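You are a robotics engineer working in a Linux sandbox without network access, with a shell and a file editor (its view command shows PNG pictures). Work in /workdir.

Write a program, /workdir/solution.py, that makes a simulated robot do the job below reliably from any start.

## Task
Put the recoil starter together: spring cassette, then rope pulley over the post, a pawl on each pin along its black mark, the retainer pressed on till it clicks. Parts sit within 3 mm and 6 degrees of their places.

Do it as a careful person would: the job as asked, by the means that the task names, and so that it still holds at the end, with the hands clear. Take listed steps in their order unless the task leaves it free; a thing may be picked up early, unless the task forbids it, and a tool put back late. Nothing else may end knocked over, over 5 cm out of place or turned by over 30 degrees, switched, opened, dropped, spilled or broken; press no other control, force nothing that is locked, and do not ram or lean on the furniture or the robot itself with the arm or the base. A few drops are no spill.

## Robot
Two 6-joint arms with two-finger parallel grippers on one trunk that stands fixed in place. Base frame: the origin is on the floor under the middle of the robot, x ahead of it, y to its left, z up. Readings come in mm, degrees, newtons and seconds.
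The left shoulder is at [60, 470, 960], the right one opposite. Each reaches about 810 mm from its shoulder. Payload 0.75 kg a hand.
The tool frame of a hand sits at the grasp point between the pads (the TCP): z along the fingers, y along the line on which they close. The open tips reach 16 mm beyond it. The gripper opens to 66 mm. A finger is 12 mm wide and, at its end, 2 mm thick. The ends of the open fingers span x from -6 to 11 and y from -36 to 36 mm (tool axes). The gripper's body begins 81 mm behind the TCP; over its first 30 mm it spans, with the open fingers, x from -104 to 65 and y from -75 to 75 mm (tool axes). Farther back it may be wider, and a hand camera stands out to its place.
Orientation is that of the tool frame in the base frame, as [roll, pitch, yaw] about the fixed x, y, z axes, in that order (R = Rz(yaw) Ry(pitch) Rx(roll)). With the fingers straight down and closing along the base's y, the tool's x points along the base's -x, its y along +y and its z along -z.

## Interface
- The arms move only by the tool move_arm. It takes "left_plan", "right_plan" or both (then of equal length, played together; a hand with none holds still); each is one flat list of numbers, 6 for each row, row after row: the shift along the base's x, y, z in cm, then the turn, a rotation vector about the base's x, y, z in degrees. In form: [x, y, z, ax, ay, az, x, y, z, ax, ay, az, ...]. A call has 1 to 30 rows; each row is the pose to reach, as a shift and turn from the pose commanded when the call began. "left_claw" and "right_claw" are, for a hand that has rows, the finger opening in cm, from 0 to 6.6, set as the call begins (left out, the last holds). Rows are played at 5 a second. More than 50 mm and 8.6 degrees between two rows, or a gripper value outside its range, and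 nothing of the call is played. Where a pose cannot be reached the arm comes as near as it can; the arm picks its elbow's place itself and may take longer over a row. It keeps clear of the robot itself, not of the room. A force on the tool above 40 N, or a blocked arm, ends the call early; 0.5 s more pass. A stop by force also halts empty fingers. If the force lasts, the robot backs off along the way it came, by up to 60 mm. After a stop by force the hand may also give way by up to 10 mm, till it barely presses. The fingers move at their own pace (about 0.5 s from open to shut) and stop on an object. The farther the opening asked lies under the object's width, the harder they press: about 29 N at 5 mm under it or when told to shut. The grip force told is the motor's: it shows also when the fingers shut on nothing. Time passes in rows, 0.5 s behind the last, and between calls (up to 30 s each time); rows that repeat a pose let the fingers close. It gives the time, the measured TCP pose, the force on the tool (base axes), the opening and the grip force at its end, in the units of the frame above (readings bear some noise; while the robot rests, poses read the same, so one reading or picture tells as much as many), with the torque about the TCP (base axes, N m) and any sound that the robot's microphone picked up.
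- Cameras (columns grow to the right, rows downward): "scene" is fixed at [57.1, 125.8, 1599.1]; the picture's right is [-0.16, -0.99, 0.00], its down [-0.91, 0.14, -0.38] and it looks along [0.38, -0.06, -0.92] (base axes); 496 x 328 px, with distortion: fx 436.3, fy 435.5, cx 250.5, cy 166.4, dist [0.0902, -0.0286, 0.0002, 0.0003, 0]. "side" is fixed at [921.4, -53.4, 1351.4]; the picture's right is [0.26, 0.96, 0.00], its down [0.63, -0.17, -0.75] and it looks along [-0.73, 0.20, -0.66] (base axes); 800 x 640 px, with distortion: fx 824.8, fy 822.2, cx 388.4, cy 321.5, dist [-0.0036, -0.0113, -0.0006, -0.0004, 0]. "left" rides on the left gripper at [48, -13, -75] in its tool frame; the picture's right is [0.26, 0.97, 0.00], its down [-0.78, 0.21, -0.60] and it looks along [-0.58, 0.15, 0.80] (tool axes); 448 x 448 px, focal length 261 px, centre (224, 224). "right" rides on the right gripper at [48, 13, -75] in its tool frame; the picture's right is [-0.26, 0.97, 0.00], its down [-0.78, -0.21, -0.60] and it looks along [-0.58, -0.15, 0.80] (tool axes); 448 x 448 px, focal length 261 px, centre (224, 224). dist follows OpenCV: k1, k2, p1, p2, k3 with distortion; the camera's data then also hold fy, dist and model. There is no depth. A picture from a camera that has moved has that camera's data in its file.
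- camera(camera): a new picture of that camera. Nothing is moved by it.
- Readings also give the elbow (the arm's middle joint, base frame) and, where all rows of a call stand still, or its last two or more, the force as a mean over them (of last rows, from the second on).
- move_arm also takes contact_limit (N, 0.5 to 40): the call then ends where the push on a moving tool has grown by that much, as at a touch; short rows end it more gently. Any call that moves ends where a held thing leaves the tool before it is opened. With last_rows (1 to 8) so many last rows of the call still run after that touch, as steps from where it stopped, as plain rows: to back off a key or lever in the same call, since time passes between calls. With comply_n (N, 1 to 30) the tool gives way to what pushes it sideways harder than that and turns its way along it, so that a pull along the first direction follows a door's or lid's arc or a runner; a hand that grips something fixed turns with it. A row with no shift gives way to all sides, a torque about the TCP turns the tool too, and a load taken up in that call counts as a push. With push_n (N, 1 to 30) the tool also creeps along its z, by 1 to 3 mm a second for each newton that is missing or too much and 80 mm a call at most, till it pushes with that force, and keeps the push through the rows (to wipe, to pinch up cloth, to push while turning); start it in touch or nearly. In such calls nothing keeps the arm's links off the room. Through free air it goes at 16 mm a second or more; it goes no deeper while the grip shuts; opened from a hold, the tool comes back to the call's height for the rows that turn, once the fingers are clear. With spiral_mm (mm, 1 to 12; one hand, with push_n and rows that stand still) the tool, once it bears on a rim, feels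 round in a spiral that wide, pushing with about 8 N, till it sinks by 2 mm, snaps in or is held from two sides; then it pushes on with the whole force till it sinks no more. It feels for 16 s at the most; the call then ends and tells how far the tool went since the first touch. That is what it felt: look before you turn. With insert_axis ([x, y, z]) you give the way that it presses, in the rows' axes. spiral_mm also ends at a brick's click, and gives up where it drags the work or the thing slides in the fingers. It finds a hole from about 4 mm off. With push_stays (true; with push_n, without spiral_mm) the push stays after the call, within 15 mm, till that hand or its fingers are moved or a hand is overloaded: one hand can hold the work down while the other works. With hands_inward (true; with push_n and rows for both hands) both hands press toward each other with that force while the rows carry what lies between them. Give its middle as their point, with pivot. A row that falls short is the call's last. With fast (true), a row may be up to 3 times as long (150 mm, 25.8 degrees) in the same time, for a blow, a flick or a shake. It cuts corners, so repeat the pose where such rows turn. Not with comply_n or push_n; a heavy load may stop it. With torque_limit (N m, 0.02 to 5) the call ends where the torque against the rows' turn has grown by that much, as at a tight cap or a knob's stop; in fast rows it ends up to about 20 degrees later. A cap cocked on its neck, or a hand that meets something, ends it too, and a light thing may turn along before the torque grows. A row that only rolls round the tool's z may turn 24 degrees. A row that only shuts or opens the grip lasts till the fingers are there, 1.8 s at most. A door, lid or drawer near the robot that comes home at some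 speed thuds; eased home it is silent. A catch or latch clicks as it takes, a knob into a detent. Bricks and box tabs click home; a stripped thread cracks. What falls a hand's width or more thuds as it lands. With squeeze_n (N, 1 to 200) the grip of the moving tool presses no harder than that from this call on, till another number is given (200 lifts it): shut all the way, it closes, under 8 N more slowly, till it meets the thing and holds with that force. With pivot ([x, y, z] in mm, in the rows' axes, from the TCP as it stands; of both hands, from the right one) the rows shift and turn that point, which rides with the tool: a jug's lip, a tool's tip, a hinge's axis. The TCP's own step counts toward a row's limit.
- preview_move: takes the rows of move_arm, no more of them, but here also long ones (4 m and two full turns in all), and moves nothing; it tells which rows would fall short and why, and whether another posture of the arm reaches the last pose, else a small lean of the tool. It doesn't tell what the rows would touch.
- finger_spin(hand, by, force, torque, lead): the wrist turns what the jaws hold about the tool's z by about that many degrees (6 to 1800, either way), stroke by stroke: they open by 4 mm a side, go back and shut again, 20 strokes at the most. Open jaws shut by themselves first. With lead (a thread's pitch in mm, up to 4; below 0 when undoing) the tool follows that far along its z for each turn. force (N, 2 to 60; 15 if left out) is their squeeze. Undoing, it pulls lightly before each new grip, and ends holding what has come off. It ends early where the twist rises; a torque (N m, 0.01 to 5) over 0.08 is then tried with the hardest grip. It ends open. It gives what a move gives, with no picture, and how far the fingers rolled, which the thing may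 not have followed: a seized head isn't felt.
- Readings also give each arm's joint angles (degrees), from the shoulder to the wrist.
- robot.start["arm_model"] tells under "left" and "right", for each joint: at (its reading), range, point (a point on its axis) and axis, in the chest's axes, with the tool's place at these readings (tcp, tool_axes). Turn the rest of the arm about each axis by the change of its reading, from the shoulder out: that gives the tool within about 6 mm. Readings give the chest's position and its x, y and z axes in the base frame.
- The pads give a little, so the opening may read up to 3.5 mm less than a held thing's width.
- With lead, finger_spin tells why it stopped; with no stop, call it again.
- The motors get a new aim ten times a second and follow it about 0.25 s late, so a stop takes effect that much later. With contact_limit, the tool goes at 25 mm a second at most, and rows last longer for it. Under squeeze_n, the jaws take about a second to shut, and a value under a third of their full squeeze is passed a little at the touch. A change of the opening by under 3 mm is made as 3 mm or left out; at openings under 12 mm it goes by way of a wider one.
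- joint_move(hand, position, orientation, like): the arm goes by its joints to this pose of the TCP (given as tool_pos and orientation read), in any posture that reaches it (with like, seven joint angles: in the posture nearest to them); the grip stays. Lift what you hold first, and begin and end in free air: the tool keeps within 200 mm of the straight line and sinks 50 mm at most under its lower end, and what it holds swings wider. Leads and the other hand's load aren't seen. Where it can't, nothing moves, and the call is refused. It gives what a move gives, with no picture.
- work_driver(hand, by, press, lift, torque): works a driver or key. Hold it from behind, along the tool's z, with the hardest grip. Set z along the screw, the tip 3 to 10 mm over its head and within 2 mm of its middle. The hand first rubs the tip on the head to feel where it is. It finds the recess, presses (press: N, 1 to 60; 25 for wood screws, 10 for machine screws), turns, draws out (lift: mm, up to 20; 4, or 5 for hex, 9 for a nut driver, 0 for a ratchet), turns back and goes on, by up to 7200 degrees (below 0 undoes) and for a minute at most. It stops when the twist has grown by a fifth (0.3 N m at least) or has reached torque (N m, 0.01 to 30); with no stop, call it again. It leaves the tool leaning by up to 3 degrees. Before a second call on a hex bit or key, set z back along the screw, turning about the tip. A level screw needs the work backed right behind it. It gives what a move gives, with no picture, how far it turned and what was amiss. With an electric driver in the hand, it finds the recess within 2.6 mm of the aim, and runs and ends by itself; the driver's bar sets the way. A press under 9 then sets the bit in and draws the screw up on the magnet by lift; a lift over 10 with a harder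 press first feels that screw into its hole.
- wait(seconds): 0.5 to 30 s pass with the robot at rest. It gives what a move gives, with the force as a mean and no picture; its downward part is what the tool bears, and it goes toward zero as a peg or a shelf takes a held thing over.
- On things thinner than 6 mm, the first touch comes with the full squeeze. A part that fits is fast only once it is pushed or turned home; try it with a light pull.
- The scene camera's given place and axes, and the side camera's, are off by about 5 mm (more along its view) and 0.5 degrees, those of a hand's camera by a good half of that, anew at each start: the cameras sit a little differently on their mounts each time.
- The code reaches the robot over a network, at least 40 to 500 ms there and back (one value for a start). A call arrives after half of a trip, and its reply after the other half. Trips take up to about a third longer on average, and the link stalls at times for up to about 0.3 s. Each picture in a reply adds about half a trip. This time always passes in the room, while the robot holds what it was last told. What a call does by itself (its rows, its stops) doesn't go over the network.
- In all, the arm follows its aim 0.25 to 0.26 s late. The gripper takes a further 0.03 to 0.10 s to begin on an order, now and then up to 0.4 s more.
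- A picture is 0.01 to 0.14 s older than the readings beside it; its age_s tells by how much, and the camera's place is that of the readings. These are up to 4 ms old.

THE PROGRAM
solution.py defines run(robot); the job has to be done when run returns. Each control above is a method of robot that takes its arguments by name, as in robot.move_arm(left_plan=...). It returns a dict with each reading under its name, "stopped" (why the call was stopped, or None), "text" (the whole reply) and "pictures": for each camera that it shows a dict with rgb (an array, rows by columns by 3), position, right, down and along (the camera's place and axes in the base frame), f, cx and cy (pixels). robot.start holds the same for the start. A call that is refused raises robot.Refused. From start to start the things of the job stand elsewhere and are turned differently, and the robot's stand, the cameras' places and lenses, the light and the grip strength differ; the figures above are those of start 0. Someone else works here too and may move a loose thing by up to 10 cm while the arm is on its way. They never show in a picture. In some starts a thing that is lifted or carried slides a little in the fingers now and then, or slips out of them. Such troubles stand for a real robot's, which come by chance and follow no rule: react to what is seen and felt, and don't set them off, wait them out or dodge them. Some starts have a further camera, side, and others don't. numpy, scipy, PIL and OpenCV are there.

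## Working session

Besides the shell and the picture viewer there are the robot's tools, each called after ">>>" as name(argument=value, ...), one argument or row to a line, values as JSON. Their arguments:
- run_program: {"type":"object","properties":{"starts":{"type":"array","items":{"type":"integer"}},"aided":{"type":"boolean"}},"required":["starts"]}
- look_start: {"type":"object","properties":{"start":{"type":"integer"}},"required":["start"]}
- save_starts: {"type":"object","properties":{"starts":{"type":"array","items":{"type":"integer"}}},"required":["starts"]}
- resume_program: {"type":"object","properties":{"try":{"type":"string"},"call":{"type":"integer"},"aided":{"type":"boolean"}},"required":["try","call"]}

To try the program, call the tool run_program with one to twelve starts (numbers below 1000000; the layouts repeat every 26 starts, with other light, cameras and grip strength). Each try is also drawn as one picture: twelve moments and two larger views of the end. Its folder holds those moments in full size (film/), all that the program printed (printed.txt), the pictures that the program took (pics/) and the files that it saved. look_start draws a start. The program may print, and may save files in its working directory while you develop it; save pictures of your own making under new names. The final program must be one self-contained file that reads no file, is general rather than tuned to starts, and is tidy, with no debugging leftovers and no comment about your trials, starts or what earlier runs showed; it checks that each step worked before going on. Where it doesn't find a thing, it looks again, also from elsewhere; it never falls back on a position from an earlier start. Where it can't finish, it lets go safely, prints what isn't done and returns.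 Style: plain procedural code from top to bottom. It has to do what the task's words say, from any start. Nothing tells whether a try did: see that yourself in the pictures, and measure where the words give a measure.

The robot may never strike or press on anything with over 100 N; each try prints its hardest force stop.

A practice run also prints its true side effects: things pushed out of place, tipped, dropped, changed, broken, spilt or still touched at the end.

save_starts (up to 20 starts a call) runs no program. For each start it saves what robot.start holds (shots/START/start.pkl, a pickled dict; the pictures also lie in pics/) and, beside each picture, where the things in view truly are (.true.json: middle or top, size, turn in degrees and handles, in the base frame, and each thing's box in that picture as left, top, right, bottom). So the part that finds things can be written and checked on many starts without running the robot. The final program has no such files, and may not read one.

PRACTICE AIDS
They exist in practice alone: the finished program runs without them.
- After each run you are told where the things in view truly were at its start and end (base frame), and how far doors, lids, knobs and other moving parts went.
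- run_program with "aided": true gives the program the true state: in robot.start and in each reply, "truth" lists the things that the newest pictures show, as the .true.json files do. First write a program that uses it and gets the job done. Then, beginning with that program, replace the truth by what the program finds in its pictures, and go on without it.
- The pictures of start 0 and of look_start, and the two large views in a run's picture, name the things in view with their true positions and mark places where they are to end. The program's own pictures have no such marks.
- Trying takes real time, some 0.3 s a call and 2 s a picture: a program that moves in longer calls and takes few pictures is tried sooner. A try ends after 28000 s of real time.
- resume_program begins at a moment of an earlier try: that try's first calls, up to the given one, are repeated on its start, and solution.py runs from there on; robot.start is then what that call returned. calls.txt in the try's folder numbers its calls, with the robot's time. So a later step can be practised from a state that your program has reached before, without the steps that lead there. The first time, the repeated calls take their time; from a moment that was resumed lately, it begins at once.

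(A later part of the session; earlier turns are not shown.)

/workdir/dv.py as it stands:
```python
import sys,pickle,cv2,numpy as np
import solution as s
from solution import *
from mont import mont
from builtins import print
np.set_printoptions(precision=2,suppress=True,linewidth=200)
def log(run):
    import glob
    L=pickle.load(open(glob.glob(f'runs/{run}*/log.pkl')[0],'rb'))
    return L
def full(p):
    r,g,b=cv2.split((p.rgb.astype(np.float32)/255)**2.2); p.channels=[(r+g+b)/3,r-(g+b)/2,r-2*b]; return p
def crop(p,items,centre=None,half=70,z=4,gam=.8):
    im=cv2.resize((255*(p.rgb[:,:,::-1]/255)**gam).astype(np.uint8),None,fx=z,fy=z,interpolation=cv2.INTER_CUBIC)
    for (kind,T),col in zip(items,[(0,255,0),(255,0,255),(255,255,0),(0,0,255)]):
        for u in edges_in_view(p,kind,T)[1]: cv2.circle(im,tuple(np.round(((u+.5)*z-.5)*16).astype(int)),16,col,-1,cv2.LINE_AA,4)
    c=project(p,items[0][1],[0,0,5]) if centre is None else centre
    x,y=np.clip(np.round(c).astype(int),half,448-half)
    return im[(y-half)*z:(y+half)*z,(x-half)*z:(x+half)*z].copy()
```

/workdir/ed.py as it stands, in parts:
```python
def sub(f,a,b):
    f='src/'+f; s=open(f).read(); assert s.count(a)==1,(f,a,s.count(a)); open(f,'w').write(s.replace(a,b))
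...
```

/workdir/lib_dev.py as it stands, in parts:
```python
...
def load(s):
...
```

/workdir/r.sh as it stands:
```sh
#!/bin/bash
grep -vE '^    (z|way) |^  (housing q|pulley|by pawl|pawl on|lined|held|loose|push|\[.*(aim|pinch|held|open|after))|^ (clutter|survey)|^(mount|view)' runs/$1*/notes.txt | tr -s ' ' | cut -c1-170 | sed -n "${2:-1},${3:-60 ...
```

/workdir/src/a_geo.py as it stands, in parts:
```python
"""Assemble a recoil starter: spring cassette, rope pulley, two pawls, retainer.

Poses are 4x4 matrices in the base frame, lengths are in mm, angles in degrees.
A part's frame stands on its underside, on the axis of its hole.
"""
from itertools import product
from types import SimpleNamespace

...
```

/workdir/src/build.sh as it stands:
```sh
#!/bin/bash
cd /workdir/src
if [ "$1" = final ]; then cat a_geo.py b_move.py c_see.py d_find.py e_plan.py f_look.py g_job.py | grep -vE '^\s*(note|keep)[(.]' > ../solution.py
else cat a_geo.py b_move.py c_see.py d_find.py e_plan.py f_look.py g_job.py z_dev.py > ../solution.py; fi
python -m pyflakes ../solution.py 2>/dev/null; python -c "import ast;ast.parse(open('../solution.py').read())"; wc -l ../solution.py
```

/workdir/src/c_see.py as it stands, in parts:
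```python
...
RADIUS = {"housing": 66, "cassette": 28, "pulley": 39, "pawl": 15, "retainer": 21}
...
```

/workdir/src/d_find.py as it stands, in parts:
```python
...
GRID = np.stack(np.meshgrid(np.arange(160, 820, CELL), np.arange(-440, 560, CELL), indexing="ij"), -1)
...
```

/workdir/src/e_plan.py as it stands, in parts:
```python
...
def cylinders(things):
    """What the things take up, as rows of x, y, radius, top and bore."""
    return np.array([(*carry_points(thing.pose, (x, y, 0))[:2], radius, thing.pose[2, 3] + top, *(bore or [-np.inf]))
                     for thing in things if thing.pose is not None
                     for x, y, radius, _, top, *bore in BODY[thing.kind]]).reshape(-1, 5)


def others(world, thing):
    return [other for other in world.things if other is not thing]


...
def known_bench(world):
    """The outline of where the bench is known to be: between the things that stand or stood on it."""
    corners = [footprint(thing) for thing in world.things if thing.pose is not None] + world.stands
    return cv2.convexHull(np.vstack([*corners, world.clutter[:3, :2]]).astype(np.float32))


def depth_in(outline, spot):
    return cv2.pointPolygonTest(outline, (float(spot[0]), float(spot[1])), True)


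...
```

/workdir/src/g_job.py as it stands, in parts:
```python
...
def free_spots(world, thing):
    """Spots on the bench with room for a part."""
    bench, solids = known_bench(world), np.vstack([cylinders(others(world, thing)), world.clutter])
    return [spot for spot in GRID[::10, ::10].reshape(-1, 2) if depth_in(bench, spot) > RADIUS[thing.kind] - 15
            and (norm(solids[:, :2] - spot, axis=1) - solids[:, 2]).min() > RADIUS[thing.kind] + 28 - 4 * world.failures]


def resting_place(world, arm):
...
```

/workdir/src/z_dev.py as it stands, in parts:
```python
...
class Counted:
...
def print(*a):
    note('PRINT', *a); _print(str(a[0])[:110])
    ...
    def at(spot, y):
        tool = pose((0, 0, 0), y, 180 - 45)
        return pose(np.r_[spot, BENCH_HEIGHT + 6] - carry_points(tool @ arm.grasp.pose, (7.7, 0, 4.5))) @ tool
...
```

```bash
cd /workdir && cat > _e.py <<'E'
from ed import *
sub('g_job.py','''    bench, solids = known_bench(world), np.vstack([cylinders(others(world, thing)), world.clutter])
    return [spot for spot in GRID[::10, ::10].reshape(-1, 2) if depth_in(bench, spot) > RADIUS[thing.kind] - 15
            and (norm(solids[:, :2] - spot, axis=1) - solids[:, 2]).min() > RADIUS[thing.kind] + 28 - 4 * world.failures]
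''','''    bench, solids = known_bench(world), np.vstack([cylinders(others(world, thing)), world.clutter])
    room = RADIUS[thing.kind] + 28 - 4 * world.failures
    return [spot for spot in GRID[::10, ::10].reshape(-1, 2) if depth_in(bench, spot) > RADIUS[thing.kind] - 15
            and (norm(solids[:, :2] - spot, axis=1) - solids[:, 2]).min() > room]
''')
sub('a_geo.py','''two pawls, retainer.

Poses''','''two pawls, retainer.

The fixed cameras tell roughly where things are. Each arm calibrates itself on the housing, and its
camera then measures the parts by fitting their edges. One by one they are carried to their seats,
lined up from pictures, let down and looked at. After a mishap, the part is sought and fetched anew.

Poses''')
E
cat ed.py; python _e.py && src/build.sh && python dry.py 'range(0,4)' | cut -c1-150
```

```text
def sub(f,a,b):
    f='src/'+f; s=open(f).read(); assert s.count(a)==1,(f,a,s.count(a)); open(f,'w').write(s.replace(a,b))
def func(f,name,new):
    import re
    f='src/'+f; s=open(f).read()
    m=re.search(r'^def '+name+r'\(.*?(?=^\S|\Z)',s[:],re.S|re.M)
    a=m.start(); rest=s[a+4:]
    n=re.search(r'\n\n\n|\n*\Z',rest)
    b=a+4+n.start()
    s=s[:a]+new.strip('\n')+s[b:] if new.strip() else s[:a]+s[b+3:]
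    open(f,'w').write(s)
1955 ../solution.py
0 ok housing [385.  95.] rows 1597 cpu 8 carton 28 out 0 ways ['120', '103']
     PLAN cassette 4 left tilt -30 w 54 relay [260. 140.] [-56. 47. 92. -28. 62. -37.]
     PLAN cassette 0 left tilt -10 w 54 seat [0. 0.] [-54. 38. 106. -12. 42. -45.]
     PLAN pulley 1 left tilt 5 w 52 seat [0. 0.] [-62. 63. 49. -1. 63. 13.]
     PLAN pawl 3 left tilt 0 w 10 seat [17. 0.] [-41. 37. 106. 0. 37. -28.]
     PLAN pawl 5 right tilt 25 w 10 relay [300. 0.] [ 46. 67. 46. 5. 42. -11.]
     PLAN pawl 4 right tilt 25 w 10 relay [300. 0.] [ 46. 67. 46. 5. 42. -11.]
     PLAN pawl 1 left tilt -5 w 10 seat [-17. 0.] [ -61. 52. 75. -5. 50. -127.]
     PINCH -0 left 15 yaw 180 [-52. 51. 68. 1. 66. 10.]
     PINCH -0 left 15 yaw -0 [-46. 40. 90. -2. 45. 17.]
     PLAN retainer 0 left tilt 0 w 20 seat [0. 0.] [-33. 36. 109. -0. 35. 27.]
1 ok housing [476. -22.] rows 1208 cpu 3 carton 40 out 0 ways []
     PLAN cassette 4 left tilt 25 w 54 seat [0. 0.] [-36. 50. 83. 6. 22. -11.]
     PLAN pulley 5 left tilt -20 w 52 seat [0. 0.] [-49. 56. 66. 17. 71. 46.]
     PLAN pawl 2 right tilt 15 w 10 seat [17. 0.] [ 31. 49. 81. 13. 37. -41.]
     PLAN pawl 3 right tilt 15 w 10 seat [-17. 0.] [ 60. 46. 88. -16. 55. 130.]
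     PINCH 2 right 15 yaw 180 [ 44. 60. 51. 9. 50. -26.]
     PINCH -0 right 15 yaw -0 [ 47. 56. 58. 4. 57. -20.]
     PLAN retainer 2 right tilt 15 w 20 seat [0. 0.] [41. 41. 99. 3. 26. -6.]
2 ok housing [440.  91.] rows 1467 cpu 7 carton 41 out 0 ways ['39', '36']
     PLAN cassette 1 left tilt -10 w 54 seat [0. 0.] [-28. 46. 89. 13. 48. 68.]
     PLAN pulley 0 left tilt 5 w 52 seat [0. 0.] [-28. 59. 57. 1. 59. -15.]
     PLAN pawl 8 left tilt 30 w 25 relay [440. 200.] [-47. 68. 47. -8. 36. 16.]
     PLAN pawl 0 left tilt 0 w 10 seat [-17. 0.] [-35. 45. 89. 0. 46. -5.]
     PLAN pawl 10 left tilt 35 w 25 relay [480. 240.] [-43. 68. 48. 24. 33. -39.]
     PLAN pawl 0 left tilt 0 w 10 seat [17. 0.] [-29. 47. 85. -0. 48. 2.]
     PINCH -0 left 15 yaw -0 [-44. 45. 80. 1. 50. -10.]
     PINCH -0 left 15 yaw -180 [-46. 57. 56. 0. 67. -12.]
     PLAN retainer 8 right tilt 30 w 20 seat [0. 0.] [ 34. 51. 82. 33. 24. -54.]
3 ok housing [397. -77.] rows 1678 cpu 5 carton 39 out 0 ways []
     PLAN cassette 5 left tilt 25 w 54 seat [0. 0.] [-46. 51. 81. 1. 23. -2.]
     PLAN cassette 4 left tilt 25 w 54 seat [0. 0.] [-46. 51. 81. 1. 23. -2.]
     PLAN pulley 1 right tilt -10 w 52 seat [0. 0.] [65. 60. 55. 9. 70. 56.]
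     PLAN pawl 3 right tilt 15 w 10 seat [17. 0.] [60. 65. 47. -2. 52. 6.]
     PLAN pawl 0 left tilt 0 w 10 relay [280. -20.] [-44. 48. 83. -0. 49. 34.]
     PLAN pawl 0 right tilt -5 w 10 seat [-17. 0.] [62. 52. 75. 5. 57. 50.]
     PINCH -0 right 15 yaw 180 [ 50. 57. 56. -2. 72. -27.]
     PINCH -0 right 15 yaw -0 [ 49. 42. 86. 3. 48. -30.]
     PLAN retainer 0 right tilt 0 w 20 seat [0. 0.] [32. 41. 96. -0. 43. 2.]
```

>>> run_program(
  starts=[230,231,232,233,234,235,236,237,238,239,240,241],
)

```text
start 230: the program ran to its end; ended at 352 s after 214 calls; force stops 0; side effects: none; picture: runs/064_start230/film.png
truly, at the start (base frame, mm): starter housing middle [429.0, 52.0, 729.0], turned -49.0 degrees; spring cassette middle [316.0, 272.0, 707.0], turned 40.0 degrees; rope pulley middle [353.0, 162.0, 718.0], turned -59.0 degrees; starter pawl middle [329.0, -12.0, 706.0], turned 38.0 degrees; starter pawl middle [560.0, 22.0, 706.0], turned 61.0 degrees; retainer middle [434.0, -127.0, 709.0], turned 166.0 degrees; fuel bottle cap middle [424.0, 354.0, 886.0], turned -45.0 degrees; fuel bottle middle [424.0, 354.0, 797.0], turned -45.0 degrees; funnel middle [537.0, 269.0, 752.0], turned -45.0 degrees; hose clips carton middle [615.0, 113.0, 737.0], turned -31.0 degrees; parts scale tare button middle [593.0, 459.0, 721.0], slid to -0.0 (shut 0.0, open 2.0)
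truly, at the end (base frame, mm): starter housing middle [424.0, 55.0, 729.0], turned -53.0 degrees; spring cassette middle [416.0, 49.0, 711.0], turned 8.0 degrees; rope pulley middle [416.0, 49.0, 732.0], turned -123.0 degrees; starter pawl middle [419.0, 67.0, 743.0], turned 68.0 degrees; starter pawl middle [630.0, 32.0, 706.0], turned 37.0 degrees; retainer middle [434.0, -127.0, 709.0], turned 166.0 degrees; fuel bottle cap middle [424.0, 354.0, 886.0], turned -45.0 degrees; fuel bottle middle [424.0, 354.0, 797.0], turned -45.0 degrees; index card middle [424.0, 636.0, 703.0], turned -39.0 degrees; parts scale tare button middle [593.0, 459.0, 721.0], slid to -0.0 (shut 0.0, open 2.0); parts scale middle [615.0, 559.0, 711.0], turned -45.0 degrees
truly, parts that move: parts scale tare button slides from 0 (shut) to 2 (open) mm: -0 at the start, -0 to -0 on the way, -0 at the end
Trouble: no arm can bring the pawl to its seat.
Trouble: no arm can bring the pawl to its seat.
Trouble: the pawl is not where it was.
Trouble: no hand can get at the pawl.
Trouble: no hand can get at the pawl.
Trouble: no hand can get at the pawl.
Not done: pawl, retainer

start 231: the program ran to its end; ended at 638 s after 331 calls; force stops 0; side effects: none; picture: runs/064_start231/film.png
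truly, at the start (base frame, mm): starter housing middle [455.0, 45.0, 729.0], turned -45.0 degrees; spring cassette middle [421.0, 215.0, 707.0], turned -107.0 degrees; rope pulley middle [260.0, 97.0, 718.0], turned 33.0 degrees; starter pawl middle [489.0, 169.0, 706.0], turned -86.0 degrees; starter pawl middle [547.0, -11.0, 706.0], turned -22.0 degrees; retainer middle [414.0, -125.0, 709.0], turned 94.0 degrees; fuel bottle cap middle [460.0, 318.0, 886.0], turned -45.0 degrees; fuel bottle middle [460.0, 318.0, 797.0], turned -45.0 degrees; funnel middle [573.0, 233.0, 752.0], turned -45.0 degrees; hose clips carton middle [651.0, 78.0, 737.0], turned -31.0 degrees; parts scale tare button middle [629.0, 424.0, 721.0], slid to -0.0 (shut 0.0, open 2.0); measuring jug middle [813.0, 290.0, 774.0], turned 55.0 degrees; parts scale middle [651.0, 523.0, 711.0], turned -45.0 degrees
truly, at the end (base frame, mm): starter housing middle [455.0, 49.0, 729.0], turned -47.0 degrees; spring cassette middle [447.0, 41.0, 711.0], turned 27.0 degrees; rope pulley middle [447.0, 41.0, 732.0], turned -132.0 degrees; starter pawl middle [442.0, 24.0, 743.0], turned -118.0 degrees; starter pawl middle [451.0, 58.0, 743.0], turned 62.0 degrees; retainer middle [447.0, 41.0, 756.0], turned 133.0 degrees; fuel bottle cap middle [460.0, 318.0, 886.0], turned -45.0 degrees; index card middle [460.0, 601.0, 703.0], turned -39.0 degrees; fuel bottle middle [460.0, 318.0, 797.0], turned -45.0 degrees; ink pad middle [382.0, 763.0, 710.0], turned -45.0 degrees
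truly, parts that move: parts scale tare button slides from 0 (shut) to 2 (open) mm: -0 at the start, -0 to -0 on the way, -0 at the end
Trouble: the pawl is not where it was.
The starter is assembled.

start 232: the program ran to its end; ended at 601 s after 312 calls; force stops 0; side effects: none; picture: runs/064_start232/film.png
truly, at the start (base frame, mm): starter housing middle [457.0, 80.0, 729.0], turned -36.0 degrees; spring cassette middle [428.0, 257.0, 707.0], turned 64.0 degrees; rope pulley middle [327.0, 192.0, 718.0], turned -88.0 degrees; starter pawl middle [396.0, -64.0, 706.0], turned -171.0 degrees; starter pawl middle [429.0, -110.0, 706.0], turned 79.0 degrees; retainer middle [582.0, -28.0, 709.0], turned -61.0 degrees; fuel bottle cap middle [495.0, 354.0, 886.0], turned -45.0 degrees; fuel bottle middle [495.0, 354.0, 797.0], turned -45.0 degrees; funnel middle [608.0, 269.0, 752.0], turned -45.0 degrees; hose clips carton middle [686.0, 113.0, 737.0], turned -31.0 degrees; parts scale tare button middle [664.0, 459.0, 721.0], slid to -0.0 (shut 0.0, open 2.0); measuring jug middle [849.0, 325.0, 774.0], turned 55.0 degrees
truly, at the end (base frame, mm): starter housing middle [459.0, 78.0, 729.0], turned -35.0 degrees; spring cassette middle [453.0, 70.0, 711.0], turned 104.0 degrees; rope pulley middle [453.0, 70.0, 732.0], turned -140.0 degrees; starter pawl middle [446.0, 55.0, 743.0], turned -130.0 degrees; starter pawl middle [460.0, 87.0, 743.0], turned 50.0 degrees; retainer middle [453.0, 70.0, 756.0], turned -66.0 degrees; fuel bottle cap middle [495.0, 354.0, 886.0], turned -45.0 degrees; fuel bottle middle [495.0, 354.0, 797.0], turned -45.0 degrees; index card middle [495.0, 636.0, 703.0], turned -39.0 degrees
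truly, parts that move: parts scale tare button slides from 0 (shut) to 2 (open) mm: -0 at the start, -0 to -0 on the way, -0 at the end
The starter is assembled.

start 233: the program ran to its end; ended at 483 s after 331 calls; force stops 0; side effects: none; picture: runs/064_start233/film.png
truly, at the start (base frame, mm): starter housing middle [406.0, -3.0, 729.0], turned -47.0 degrees; spring cassette middle [453.0, -153.0, 707.0], turned -144.0 degrees; rope pulley middle [281.0, 128.0, 718.0], turned -76.0 degrees; starter pawl middle [594.0, -111.0, 706.0], turned -1.0 degrees; starter pawl middle [257.0, 29.0, 706.0], turned 87.0 degrees; retainer middle [572.0, -54.0, 709.0], turned -58.0 degrees; fuel bottle cap middle [495.0, 283.0, 886.0], turned -45.0 degrees; fuel bottle middle [495.0, 283.0, 797.0], turned -45.0 degrees; funnel middle [608.0, 198.0, 752.0], turned -45.0 degrees; parts scale tare button middle [664.0, 388.0, 721.0], slid to -0.0 (shut 0.0, open 2.0); index card middle [495.0, 566.0, 703.0], turned -39.0 degrees; parts scale middle [686.0, 488.0, 711.0], turned -45.0 degrees; hose clips carton middle [686.0, 42.0, 737.0], turned -31.0 degrees; measuring jug middle [849.0, 255.0, 774.0], turned 55.0 degrees
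truly, at the end (base frame, mm): starter housing middle [405.0, -1.0, 729.0], turned -48.0 degrees; spring cassette middle [398.0, -8.0, 711.0], turned -132.0 degrees; rope pulley middle [398.0, -8.0, 732.0], turned 145.0 degrees; starter pawl middle [414.0, -11.0, 743.0], turned -23.0 degrees; starter pawl middle [381.0, -5.0, 743.0], turned 160.0 degrees; retainer middle [397.0, -8.0, 756.0], turned -50.0 degrees; fuel bottle cap middle [495.0, 283.0, 886.0], turned -45.0 degrees; index card middle [495.0, 566.0, 703.0], turned -39.0 degrees; ink pad middle [417.0, 728.0, 710.0], turned -45.0 degrees; fuel bottle middle [495.0, 283.0, 797.0], turned -45.0 degrees; rubber stamp middle [290.0, 799.0, 741.0], turned -35.0 degrees
truly, parts that move: parts scale tare button slides from 0 (shut) to 2 (open) mm: -0 at the start, -0 to -0 on the way, -0 at the end
The starter is assembled.

start 234: the program ran to its end; ended at 489 s after 317 calls; force stops 0; side effects: none; picture: runs/064_start234/film.png
truly, at the start (base frame, mm): starter housing middle [396.0, 106.0, 729.0], turned -44.0 degrees; spring cassette middle [209.0, 95.0, 707.0], turned 83.0 degrees; rope pulley middle [334.0, -50.0, 718.0], turned -137.0 degrees; starter pawl middle [357.0, 202.0, 706.0], turned 88.0 degrees; starter pawl middle [516.0, 18.0, 706.0], turned -47.0 degrees; retainer middle [391.0, 256.0, 709.0], turned 139.0 degrees; fuel bottle cap middle [389.0, 389.0, 886.0], turned -45.0 degrees; fuel bottle middle [389.0, 389.0, 797.0], turned -45.0 degrees; funnel middle [502.0, 304.0, 752.0], turned -45.0 degrees; hose clips carton middle [580.0, 148.0, 737.0], turned -31.0 degrees
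truly, at the end (base frame, mm): starter housing middle [394.0, 108.0, 729.0], turned -47.0 degrees; spring cassette middle [387.0, 101.0, 711.0], turned -23.0 degrees; rope pulley middle [387.0, 101.0, 732.0], turned -137.0 degrees; starter pawl middle [381.0, 85.0, 743.0], turned -124.0 degrees; starter pawl middle [393.0, 118.0, 743.0], turned 55.0 degrees; retainer middle [386.0, 101.0, 756.0], turned 135.0 degrees; fuel bottle cap middle [389.0, 389.0, 886.0], turned -45.0 degrees; fuel bottle middle [389.0, 389.0, 797.0], turned -45.0 degrees; index card middle [389.0, 672.0, 703.0], turned -39.0 degrees; parts scale tare button middle [558.0, 494.0, 721.0], slid to -0.0 (shut 0.0, open 2.0); parts scale middle [580.0, 594.0, 711.0], turned -45.0 degrees
truly, parts that move: parts scale tare button slides from 0 (shut) to 2 (open) mm: -0 at the start, -0 to -0 on the way, -0 at the end
The starter is assembled.

start 235: the program ran to its end; ended at 383 s after 246 calls; force stops 0; side effects: none; picture: runs/064_start235/film.png
truly, at the start (base frame, mm): starter housing middle [491.0, -20.0, 729.0], turned -82.0 degrees; spring cassette middle [531.0, 141.0, 707.0], turned 132.0 degrees; rope pulley middle [427.0, 139.0, 718.0], turned 180.0 degrees; starter pawl middle [506.0, -179.0, 706.0], turned 163.0 degrees; starter pawl middle [326.0, -109.0, 706.0], turned -139.0 degrees; retainer middle [427.0, -149.0, 709.0], turned 8.0 degrees; hose clips carton middle [665.0, -155.0, 737.0], turned -76.0 degrees; fuel bottle cap middle [700.0, 150.0, 886.0], turned -90.0 degrees; fuel bottle middle [700.0, 150.0, 797.0], turned -90.0 degrees
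truly, at the end (base frame, mm): starter housing middle [491.0, -18.0, 729.0], turned -82.0 degrees; spring cassette middle [481.0, -19.0, 711.0], turned 110.0 degrees; rope pulley middle [481.0, -20.0, 732.0], turned -35.0 degrees; starter pawl middle [464.0, -18.0, 743.0], turned 157.0 degrees; starter pawl middle [498.0, -23.0, 743.0], turned -23.0 degrees; retainer middle [481.0, -20.0, 756.0], turned 1.0 degrees
truly, parts that move: parts scale tare button slides from 0 (shut) to 2 (open) mm: -0 at the start, -0 to -0 on the way, -0 at the end
The starter is assembled.

start 236: the program ran to its end; ended at 615 s after 387 calls; force stops 0; side effects: none; picture: runs/064_start236/film.png
truly, at the start (base frame, mm): starter housing middle [426.0, 84.0, 729.0], turned 118.0 degrees; spring cassette middle [486.0, 290.0, 707.0], turned 56.0 degrees; rope pulley middle [569.0, 209.0, 718.0], turned 179.0 degrees; starter pawl middle [584.0, 36.0, 706.0], turned 159.0 degrees; starter pawl middle [506.0, -35.0, 706.0], turned -57.0 degrees; retainer middle [520.0, -108.0, 709.0], turned 59.0 degrees; fuel bottle cap middle [530.0, 389.0, 886.0], turned -45.0 degrees; fuel bottle middle [530.0, 389.0, 797.0], turned -45.0 degrees; funnel middle [643.0, 304.0, 752.0], turned -45.0 degrees; hose clips carton middle [721.0, 148.0, 737.0], turned -31.0 degrees
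truly, at the end (base frame, mm): starter housing middle [428.0, 89.0, 729.0], turned 117.0 degrees; spring cassette middle [438.0, 93.0, 711.0], turned 174.0 degrees; rope pulley middle [438.0, 93.0, 732.0], turned -144.0 degrees; starter pawl middle [446.0, 108.0, 743.0], turned 48.0 degrees; starter pawl middle [430.0, 78.0, 743.0], turned -132.0 degrees; retainer middle [437.0, 93.0, 756.0], turned 96.0 degrees; fuel bottle cap middle [530.0, 389.0, 886.0], turned -45.0 degrees; fuel bottle middle [530.0, 389.0, 797.0], turned -45.0 degrees; index card middle [530.0, 672.0, 703.0], turned -39.0 degrees
truly, parts that move: parts scale tare button slides from 0 (shut) to 2 (open) mm: -0 at the start, -0 to -0 on the way, -0 at the end
The starter is assembled.

start 237: the program ran to its end; ended at 660 s after 347 calls; force stops 0; side effects: none; picture: runs/064_start237/film.png
truly, at the start (base frame, mm): starter housing middle [398.0, -92.0, 729.0], turned -175.0 degrees; spring cassette middle [462.0, 54.0, 707.0], turned -126.0 degrees; rope pulley middle [258.0, 35.0, 718.0], turned -117.0 degrees; starter pawl middle [407.0, 137.0, 706.0], turned 22.0 degrees; starter pawl middle [377.0, 78.0, 706.0], turned -24.0 degrees; retainer middle [434.0, -233.0, 709.0], turned 90.0 degrees; fuel bottle cap middle [600.0, 150.0, 886.0], turned -90.0 degrees; fuel bottle middle [600.0, 150.0, 797.0], turned -90.0 degrees; hose clips carton middle [565.0, -155.0, 737.0], turned -76.0 degrees; funnel middle [620.0, 10.0, 752.0], turned -90.0 degrees
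truly, at the end (base frame, mm): starter housing middle [396.0, -93.0, 729.0], turned -174.0 degrees; spring cassette middle [395.0, -83.0, 711.0], turned -133.0 degrees; rope pulley middle [395.0, -82.0, 732.0], turned -57.0 degrees; starter pawl middle [380.0, -72.0, 743.0], turned 133.0 degrees; starter pawl middle [409.0, -90.0, 743.0], turned -45.0 degrees; retainer middle [394.0, -82.0, 756.0], turned 113.0 degrees; spark plugs carton middle [565.0, 725.0, 729.0], turned -99.0 degrees
truly, parts that move: parts scale tare button slides from 0 (shut) to 2 (open) mm: -0 at the start, -0 to -0 on the way, -0 at the end
The starter is assembled.

start 238: the program ran to its end; ended at 471 s after 294 calls; force stops 0; side effects: none; picture: runs/064_start238/film.png
truly, at the start (base frame, mm): starter housing middle [439.0, -97.0, 729.0], turned -91.0 degrees; spring cassette middle [532.0, 53.0, 707.0], turned 2.0 degrees; rope pulley middle [367.0, 78.0, 718.0], turned -40.0 degrees; starter pawl middle [320.0, -189.0, 706.0], turned 157.0 degrees; starter pawl middle [300.0, -88.0, 706.0], turned 152.0 degrees; retainer middle [391.0, -244.0, 709.0], turned 112.0 degrees; fuel bottle cap middle [650.0, 100.0, 886.0], turned -90.0 degrees; hose clips carton middle [615.0, -205.0, 737.0], turned -76.0 degrees; fuel bottle middle [650.0, 100.0, 797.0], turned -90.0 degrees; funnel middle [670.0, -40.0, 752.0], turned -90.0 degrees
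truly, at the end (base frame, mm): starter housing middle [435.0, -96.0, 729.0], turned -90.0 degrees; spring cassette middle [425.0, -96.0, 711.0], turned -62.0 degrees; rope pulley middle [425.0, -96.0, 732.0], turned -59.0 degrees; starter pawl middle [440.0, -106.0, 743.0], turned -49.0 degrees; starter pawl middle [411.0, -87.0, 743.0], turned 131.0 degrees; retainer middle [425.0, -96.0, 756.0], turned 117.0 degrees
truly, parts that move: parts scale tare button slides from 0 (shut) to 2 (open) mm: -0 at the start, -0 to -0 on the way, -0 at the end
The starter is assembled.

start 239: the program ran to its end; ended at 620 s after 380 calls; force stops 0; side effects: none; picture: runs/064_start239/film.png
truly, at the start (base frame, mm): starter housing middle [526.0, 116.0, 729.0], turned -45.0 degrees; spring cassette middle [420.0, 298.0, 707.0], turned 142.0 degrees; rope pulley middle [344.0, 173.0, 718.0], turned 14.0 degrees; starter pawl middle [558.0, -26.0, 706.0], turned -112.0 degrees; starter pawl middle [555.0, -90.0, 706.0], turned 68.0 degrees; retainer middle [410.0, 56.0, 709.0], turned 114.0 degrees; fuel bottle cap middle [530.0, 389.0, 886.0], turned -45.0 degrees; fuel bottle middle [530.0, 389.0, 797.0], turned -45.0 degrees; funnel middle [643.0, 304.0, 752.0], turned -45.0 degrees; parts scale tare button middle [699.0, 494.0, 721.0], slid to -0.0 (shut 0.0, open 2.0); hose clips carton middle [721.0, 148.0, 737.0], turned -31.0 degrees
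truly, at the end (base frame, mm): starter housing middle [527.0, 114.0, 729.0], turned -45.0 degrees; spring cassette middle [520.0, 107.0, 711.0], turned 96.0 degrees; rope pulley middle [519.0, 107.0, 732.0], turned 77.0 degrees; starter pawl middle [516.0, 123.0, 743.0], turned 88.0 degrees; starter pawl middle [523.0, 90.0, 743.0], turned -91.0 degrees; retainer middle [520.0, 107.0, 756.0], turned 111.0 degrees; fuel bottle cap middle [530.0, 389.0, 886.0], turned -45.0 degrees; fuel bottle middle [530.0, 389.0, 797.0], turned -45.0 degrees; index card middle [530.0, 672.0, 703.0], turned -39.0 degrees; ink pad middle [452.0, 834.0, 710.0], turned -45.0 degrees
truly, parts that move: parts scale tare button slides from 0 (shut) to 2 (open) mm: -0 at the start, -0 to -0 on the way, -0 at the end
The starter is assembled.

start 240: the program ran to its end; ended at 429 s after 282 calls; force stops 0; side effects: none; picture: runs/064_start240/film.png
truly, at the start (base frame, mm): starter housing middle [443.0, -69.0, 729.0], turned -101.0 degrees; spring cassette middle [474.0, 106.0, 707.0], turned 168.0 degrees; rope pulley middle [372.0, 96.0, 718.0], turned -157.0 degrees; starter pawl middle [571.0, 73.0, 706.0], turned 45.0 degrees; starter pawl middle [444.0, -179.0, 706.0], turned 160.0 degrees; retainer middle [574.0, -63.0, 709.0], turned 73.0 degrees; fuel bottle cap middle [650.0, 100.0, 886.0], turned -90.0 degrees; hose clips carton middle [615.0, -205.0, 737.0], turned -76.0 degrees; fuel bottle middle [650.0, 100.0, 797.0], turned -90.0 degrees; funnel middle [670.0, -40.0, 752.0], turned -90.0 degrees
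truly, at the end (base frame, mm): starter housing middle [443.0, -70.0, 729.0], turned -99.0 degrees; spring cassette middle [432.0, -68.0, 711.0], turned 126.0 degrees; rope pulley middle [433.0, -68.0, 732.0], turned 160.0 degrees; starter pawl middle [451.0, -67.0, 743.0], turned -10.0 degrees; starter pawl middle [416.0, -70.0, 743.0], turned 172.0 degrees; retainer middle [432.0, -68.0, 756.0], turned 112.0 degrees
truly, parts that move: parts scale tare button slides from 0 (shut) to 2 (open) mm: -0 at the start, -0 to -0 on the way, -0 at the end
The starter is assembled.

start 241: the program ran to its end; ended at 520 s after 285 calls; force stops 0; side effects: none; picture: runs/064_start241/film.png
truly, at the start (base frame, mm): starter housing middle [505.0, -8.0, 729.0], turned 44.0 degrees; spring cassette middle [614.0, -144.0, 707.0], turned 24.0 degrees; rope pulley middle [330.0, 49.0, 718.0], turned -58.0 degrees; starter pawl middle [499.0, -222.0, 706.0], turned -110.0 degrees; starter pawl middle [511.0, 136.0, 706.0], turned 112.0 degrees; retainer middle [445.0, -142.0, 709.0], turned -61.0 degrees; fuel bottle cap middle [530.0, 247.0, 886.0], turned -45.0 degrees; fuel bottle middle [530.0, 247.0, 797.0], turned -45.0 degrees; funnel middle [643.0, 163.0, 752.0], turned -45.0 degrees; hose clips carton middle [721.0, 7.0, 737.0], turned -31.0 degrees; parts scale tare button middle [699.0, 353.0, 721.0], slid to -0.0 (shut 0.0, open 2.0)
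truly, at the end (base frame, mm): starter housing middle [508.0, -10.0, 729.0], turned 43.0 degrees; spring cassette middle [515.0, -17.0, 711.0], turned 41.0 degrees; rope pulley middle [515.0, -17.0, 732.0], turned -65.0 degrees; starter pawl middle [501.0, -5.0, 743.0], turned 125.0 degrees; starter pawl middle [528.0, -28.0, 743.0], turned -55.0 degrees; retainer middle [515.0, -17.0, 756.0], turned 138.0 degrees; ink pad middle [452.0, 693.0, 710.0], turned -45.0 degrees; rubber stamp middle [325.0, 764.0, 741.0], turned -35.0 degrees; index card middle [530.0, 530.0, 703.0], turned -39.0 degrees; fuel bottle cap middle [530.0, 247.0, 886.0], turned -45.0 degrees
truly, parts that move: parts scale tare button slides from 0 (shut) to 2 (open) mm: -0 at the start, -0 to -0 on the way, -0 at the end
The starter is assembled.
```

```bash
cd /workdir && ./r.sh 064_start230 1 120; ls runs/064_start230/*.pkl
```

```text
INSTALL cassette call 0
 [0 cal t=25.0]
 [1 cal t=30.8]
 [2 cal t=40.2]
 [3 cal t=45.6]
 [4 see_cassette t=65.9]
 sight cassette [314. 280.] 0 1.0 0.96 [316.91 282.63 701.88] -0.0
PLAN cassette 0.48 left tilt 0 w 54.4 seat [0. 0.] [-35.89 29.25 126.56 -4.93 23.2 -17.41]
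 [5 over_cassette t=70.9]
 over 0.96 [0.03 0.13 0.05 0.1 0.26 0. ] -0.08
 [6 over_cassette t=74.0]
 over 0.92 [ 0.14 -0.39 0.06 -0.05 0.25 0. ] -0.02
 grip at [ 1. -1.65 0.27 0.06 -0.2 -0.26]
 shut 54.9 [ 0.31 -0.26 0.21 0.35 0.04 -0.64]
 shut 54.9 [ 0.2 -0.18 0.11 0.35 0.04 -0.55]
 width 54.9
 LOWERED cassette 0.19
 CHECK cassette 0.85 [-0.3 0.08 0.55 0.09 -0.1 -0. ]
INSTALL pulley call 70
 [13 see_pulley t=131.0]
 sight pulley [358. 174.] 0 1.22 0.94 [356.94 173.79 702.42] -57.78
PLAN pulley 0.53 left tilt 0 w 52.0 seat [0. 0.] [-44.69 37.36 102.56 -4.93 39.09 -28.43]
 [14 over_pulley t=136.9]
 over 0.94 [-0.24 0.27 -0.15 0.17 -0.04 0.06] 0.27
 [15 over_pulley t=140.1]
 over 0.89 [ 0.28 -0.05 0.18 0.08 0.09 -0.02] 0.45
 grip at [ 0.01 0.3 -0.69 0.6 0.59 -0.07]
 shut 51.3 [ 0.07 -0.03 -1.01 0.49 0.61 0.02]
 shut 51.3 [ 0.07 -0.03 -1.01 0.49 0.61 0.02]
 width 51.3
 LOWERED pulley 1.36
 CHECK pulley 0.87 [-0.11 0.52 0.77 0.23 -0.1 -0.13]
INSTALL pawl call 114
 [21 see_pawl t=188.8]
 sight pawl [340. -2.] 0 1.42 0.85 [343.44 -7.52 701.89] 129.13
 direct inf relay 1.79 easiest 0.35
PLAN pawl 1.79 left tilt 0 w 10.5 relay [340. 120.] [-59.2 60.5 56.11 -4.93 62.39 -15.61]
 [22 over_pawl t=194.0]
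 over 0.99 [ 0.33 -0.71 -0.09 -0.05 -0.05 -0.1 ] -0.2
 [23 over_pawl t=197.1]
 over 1.0 [-0.11 0.02 0.16 0.04 -0.15 0.06] -0.04
 grip at [ 0.35 -0.99 1.09 0.66 0.18 0.15]
 shut 11.3 [ 0.58 -4.09 0.17 0.24 -0.26 -0.1 ]
 shut 10.9 [-0.03 -2.95 0.01 0.6 -0.04 -0.16]
 width 10.9
 [26 see_pawl t=233.3]
 sight pawl [336. 122.] 0 1.46 0.8 [341.2 118.41 701.52] 140.27
PLAN pawl 0.41 left tilt 0 w 10.5 seat [-17. 0.] [-51.34 42.93 93.73 -4.93 42.35 2.63]
 [27 over_pawl t=237.3]
 over 0.79 [ 0.14 -0.14 0.04 0.14 0.01 0.26] -0.44
 [28 over_pawl t=240.4]
 over 0.81 [-0.07 0.08 0.17 -0.08 -0.11 -0.23] -0.27
 grip at [-0.49 0.57 -0.2 -0.05 0.03 -0.21]
 shut 11.4 [ 0.22 -0.3 -0.33 -0.21 -0.09 -0.22]
 shut 10.8 [ 0.02 -0.27 -0.42 -0.13 -0.04 -0.11]
 width 10.8
 LOWERED pawl 0.78
 ROLL -3.39 height 0.57
 ROLL -1.08 height 0.79
 CHECK pawl 0.95 [-0.75 -0.71 -0.78 -0.72 0.7 -1.04]
INSTALL pawl call 185
 [37 see_pawl t=285.6]
 sight pawl [568. 40.] 0 1.45 0.91 [574.89 35.1 701.68] 152.12
 direct inf relay inf easiest 0.37

PRINT Trouble: no arm can bring the pawl to its seat.
INSTALL pawl call 188
 [38 see_pawl t=289.4]
 sight pawl [568. 40.] 0 1.46 1.0 [574.78 35.48 701.65] 152.31
 direct inf relay inf easiest 0.37

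PRINT Trouble: no arm can bring the pawl to its seat.
INSTALL pawl call 191
 [39 see_pawl t=295.5]
 sight pawl [568. 40.] 0 1.5 0.99 [574.4 35.53 701.74] 151.81
RESCUE 9.01 left tilt 35 open 24.5 10.5 risk 0.71 z [ 0.55 -0.17 -0.82] y [ 0.3 0.95 -0. ] gap 2.6
 [40 over_pawl t=303.1]
 over 1.0 [-1.34 -0.62 0.22 0.1 -0.14 0.59] -0.04
 [41 over_pawl t=306.4]
 over 0.21 [ 2.58 -7.02 0.07 0.03 0.06 -12.25] 0.03

PRINT Trouble: the pawl is not where it was.
INSTALL pawl call 200
 [42 see_pawl t=317.5]
 sight pawl [642. 44.] 0 0.71 0.47 [652.57 33.19 702.07] 139.99
 ASKEW 0.69 [642.59 46.85 702.78] lean 15.48 r 219.48
 sight pawl [714. 16.] 0 0.51 0.49 [707.51 17.84 702.02] -34.11
 ASKEW 0.65 [706.98 24.67 729.92] lean 48.49 r 285.82
 sight pawl [575.87 35.44] 0 0 0.24 [569.95 28.78 702.02] 128.45
 [43 see_pawl t=330.8]
 sight pawl [638. 48.] 0 1.23 0.99 [643.52 43.33 702.12] 128.87

PRINT Trouble: no hand can get at the pawl.
INSTALL pawl call 206
 [44 see_pawl t=336.6]
 sight pawl [636. 48.] 0 1.29 1.0 [642.78 44.24 701.99] 128.79

PRINT Trouble: no hand can get at the pawl.
INSTALL pawl call 209
 [45 see_pawl t=340.5]
 sight pawl [638. 46.] 0 1.28 0.99 [643.69 44.42 701.99] 129.14

PRINT Trouble: no hand can get at the pawl.
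PRINT Not done: pawl, retainer
real 270.63 cpu 29.01
runs/064_start230/log.pkl
runs/064_start230/moves.pkl
runs/064_start230/w_cassette_0.pkl
runs/064_start230/w_pawl_114.pkl
runs/064_start230/w_pawl_185.pkl
runs/064_start230/w_pawl_188.pkl
runs/064_start230/w_pawl_191.pkl
runs/064_start230/w_pawl_200.pkl
runs/064_start230/w_pawl_206.pkl
runs/064_start230/w_pawl_209.pkl
runs/064_start230/w_pulley_70.pkl
```

View /workdir/runs/064_start230/film.png

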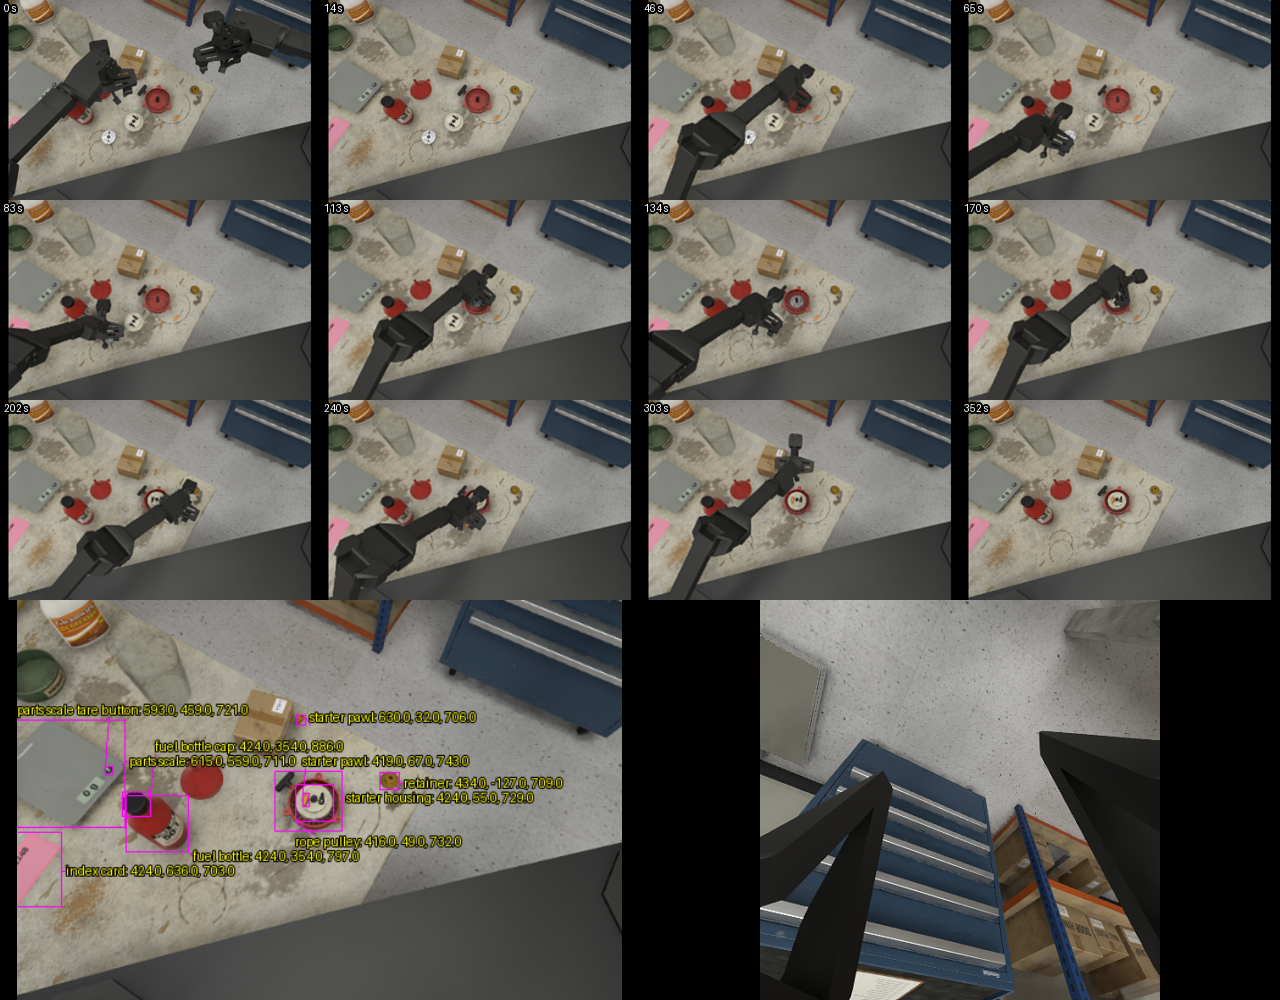

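```bash
cd /workdir && cat v3.py; python v3.py 064_start230 39,40,41,43; grep -E "clutter|^view" runs/064_start230/notes.txt; for r in runs/*_start204 runs/*_start178 runs/*_start152; do echo $r; grep -E "^(PLAN|RESCUE|PRINT| direct)" $r/notes.txt | tr -s ' ' | cut -c1-140; done
```

```text
from dv import *
L=log(sys.argv[1]); ims=[]
for i in [int(a) for a in sys.argv[2].split(',')]:
    name,side,p,tool,op,prior=L[i][:6]
    im=(255*(p.rgb[:,:,::-1]/255)**.8).astype(np.uint8).copy()
    cv2.putText(im,f'{i} {name} {op}',(5,15),0,.5,(0,255,255),1); ims.append(im)
mont(ims,'pics/m.png',3)
 clutter bottle [416. 358.] 1.81
 clutter funnel [520. 280.] 0.88
 clutter carton [594. 122.] 0.98
 clutter carton [306. 558.] 0.29
view 1 [-0.    0.01  0.01  5.36  0.9  -1.04] [427.16  56.18 701.74] -50.9 misfit 0.14 base [0.   0.   0.26] -0.0
view 2 [ 0.    0.16  0.01  4.92  0.74 -3.38] [429.68  57.82 700.65] -48.36 misfit 0.63 base [0.   0.   1.35] -0.0
view 3 [ 0.    0.12  0.1   4.94  0.75 -3.42] [429.36  58.51 700.48] -48.27 misfit 0.55 base [0.   0.   1.52] -0.0
view 4 [-0.    0.07  0.07  4.93  0.85 -3.48] [429.3   58.59 701.07] -48.23 misfit 0.68 base [0.   0.   0.93] 0.0
 clutter bottle [432. 366.] 1.75
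 clutter funnel [536. 286.] 0.91
 clutter carton [610. 130.] 0.98
 clutter carton [324. 558.] 0.39
runs/060_start204
PLAN cassette 0.39 left tilt 0 w 54.4 seat [0. 0.] [-35.91 29.14 126.54 -4.92 23.36 -17.53]
PLAN pulley 0.57 left tilt 0 w 52.0 seat [0. 0.] [-44.6 37.19 102.68 -4.92 39.18 -43.46]
PLAN pawl 3.08 left tilt 0 w 10.5 seat [-17. 0.] [-59.29 60.46 55.96 -4.92 62.63 5.96]
 direct inf relay inf easiest 0.35
PRINT Trouble: no arm can bring the pawl to its seat.
 direct inf relay 7.66 easiest 0.35
PLAN pawl 7.66 left tilt 35 w 10.5 relay [400. 200.] [-44.87 67.36 49.47 23.23 33.76 -43.81]
PLAN pawl 0.43 left tilt 0 w 10.5 seat [17. 0.] [-38.37 40.99 97.82 -4.92 40.25 -1.94]
PLAN retainer 3.33 right tilt 20 w 20.5 seat [0. 0.] [41.73 42.68 96.76 2.51 22.01 -3.79]
PRINT The starter is assembled.
runs/054_start178
PLAN cassette 0.4 left tilt 0 w 54.4 seat [0. 0.] [-35.93 29.17 126.55 -4.88 23.25 -17.53]
PLAN pulley 0.57 left tilt 0 w 52.0 seat [0. 0.] [-44.61 37.17 102.76 -4.88 39.03 -43.58]
PLAN pawl 2.85 left tilt 0 w 10.5 seat [-17. 0.] [-59.3 60.48 56.02 -4.88 62.46 5.67]
 direct inf relay 4.46 easiest 0.36
PLAN pawl 4.46 left tilt 30 w 10.5 relay [420. 200.] [-40.48 67.27 47.61 -3.16 34.12 0.26]
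PLAN pawl 0.47 left tilt 0 w 10.5 seat [17. 0.] [-37.21 42.81 93.79 -4.88 42.36 37.04]
PLAN retainer 3.29 right tilt 20 w 20.5 seat [0. 0.] [41.7 42.41 96.96 2.6 22.07 -3.68]
PRINT The starter is assembled.
runs/045_start152
PLAN cassette 0.38 left tilt 0 w 54.4 seat [0. 0.] [-36.18 29.21 126.41 -4.8 23.34 12.6 ]
PLAN pulley 0.56 left tilt 0 w 52.0 seat [0. 0.] [-44.68 37.29 102.41 -4.8 39.26 -28.7 ]
PLAN pawl 3.33 left tilt 0 w 10.5 seat [-17. 0.] [-59.34 60.33 56.23 -4.8 62.4 5.84]
 direct inf relay 7.01 easiest 0.42
PLAN pawl 7.01 left tilt 35 w 10.5 relay [400. 200.] [-44.93 67.77 48.43 23.35 34.42 -43.63]
PLAN pawl 0.43 left tilt 0 w 10.5 seat [17. 0.] [-38.15 40.87 98.09 -4.8 40.01 -4.37]
PLAN retainer 3.4 right tilt 20 w 20.5 seat [0. 0.] [41.71 42.49 96.88 2.15 22.1 -2.96]
PRINT The starter is assembled.
```

View /workdir/pics/m.png

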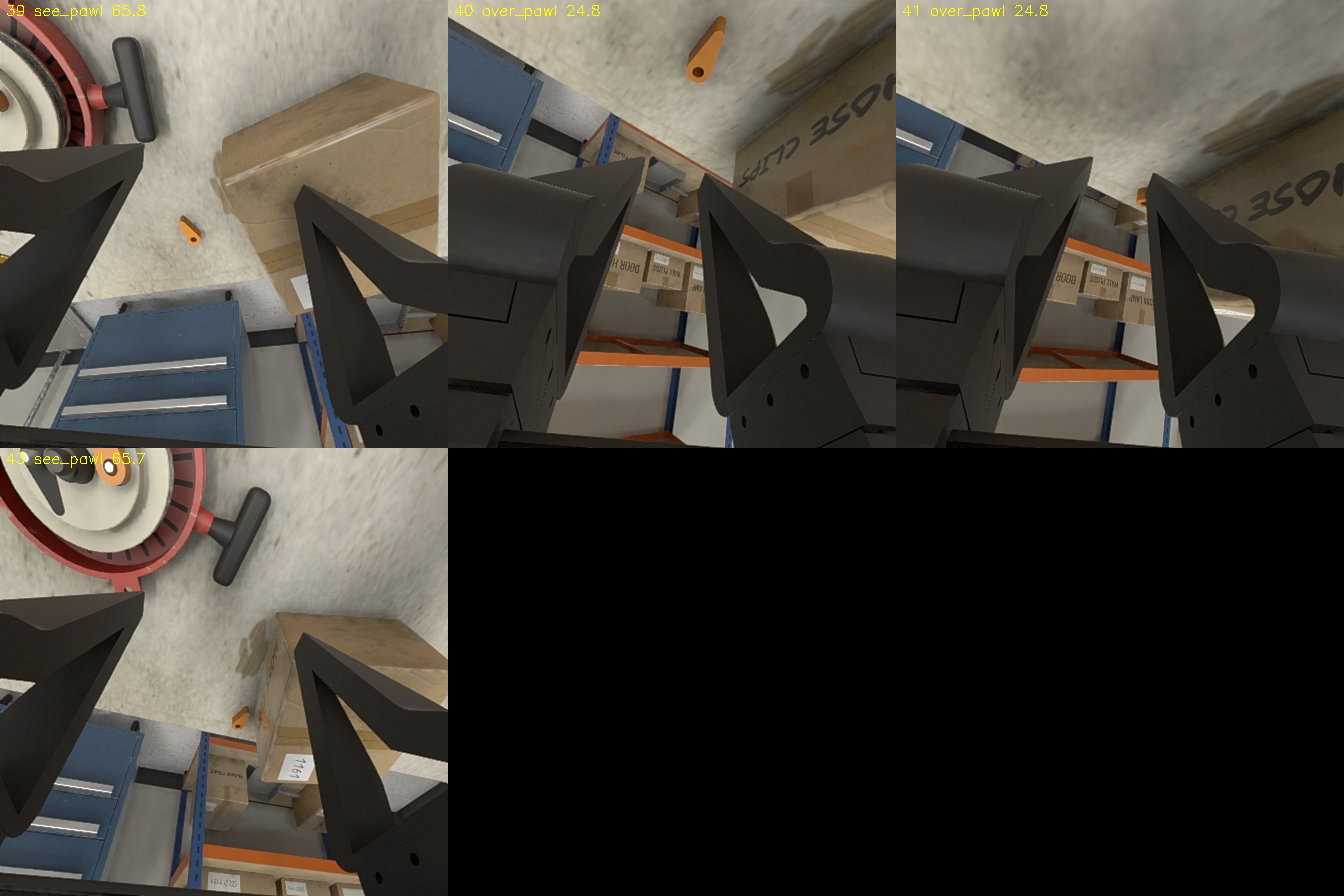

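```bash
cd /workdir && cat > _t.py <<'E'
import pickle,numpy as np
st=pickle.load(open('shots/22/start.pkl','rb'))
m=st['arm_model']['left']
for k,v in (m.items() if isinstance(m,dict) else enumerate(m)):
    if isinstance(v,list) and v and isinstance(v[0],dict):
        for j in v: print(j)
    else: print(k,v)
E
python _t.py
```

```text
at [21.59, 5.85, 0.0, 88.64, -0.04, 86.75, 21.47]
range [[-175.0, 175.0], [-104.0, 70.0], [0.0, 0.0], [2.0, 178.0], [-175.0, 175.0], [-105.0, 126.0], [-175.0, 175.0]]
point [[60.0, 470.0, -48.0], [60.0, 470.0, 0.0], [60.0, 470.0, 0.0], [143.5, 437.0, 292.4], [328.9, 363.6, 276.7], [421.6, 326.9, 268.9], [419.6, 327.8, 164.1]]
axis [[0.0, 0.0, -1.0], [0.3679, 0.9299, 0.0], [0.0, 0.0, 0.0], [0.3679, 0.9299, 0.0], [-0.927, 0.3668, 0.0784], [0.368, 0.9298, 0.0007], [0.0199, -0.0086, 0.9998]]
slides [False, False, False, False, False, False, False]
tcp [417.7, 328.6, 69.2]
tool_axes [[-0.9998, 0.0012, 0.0191], [0.0014, 1.0, 0.0086], [-0.0191, 0.0086, -0.9998]]
```

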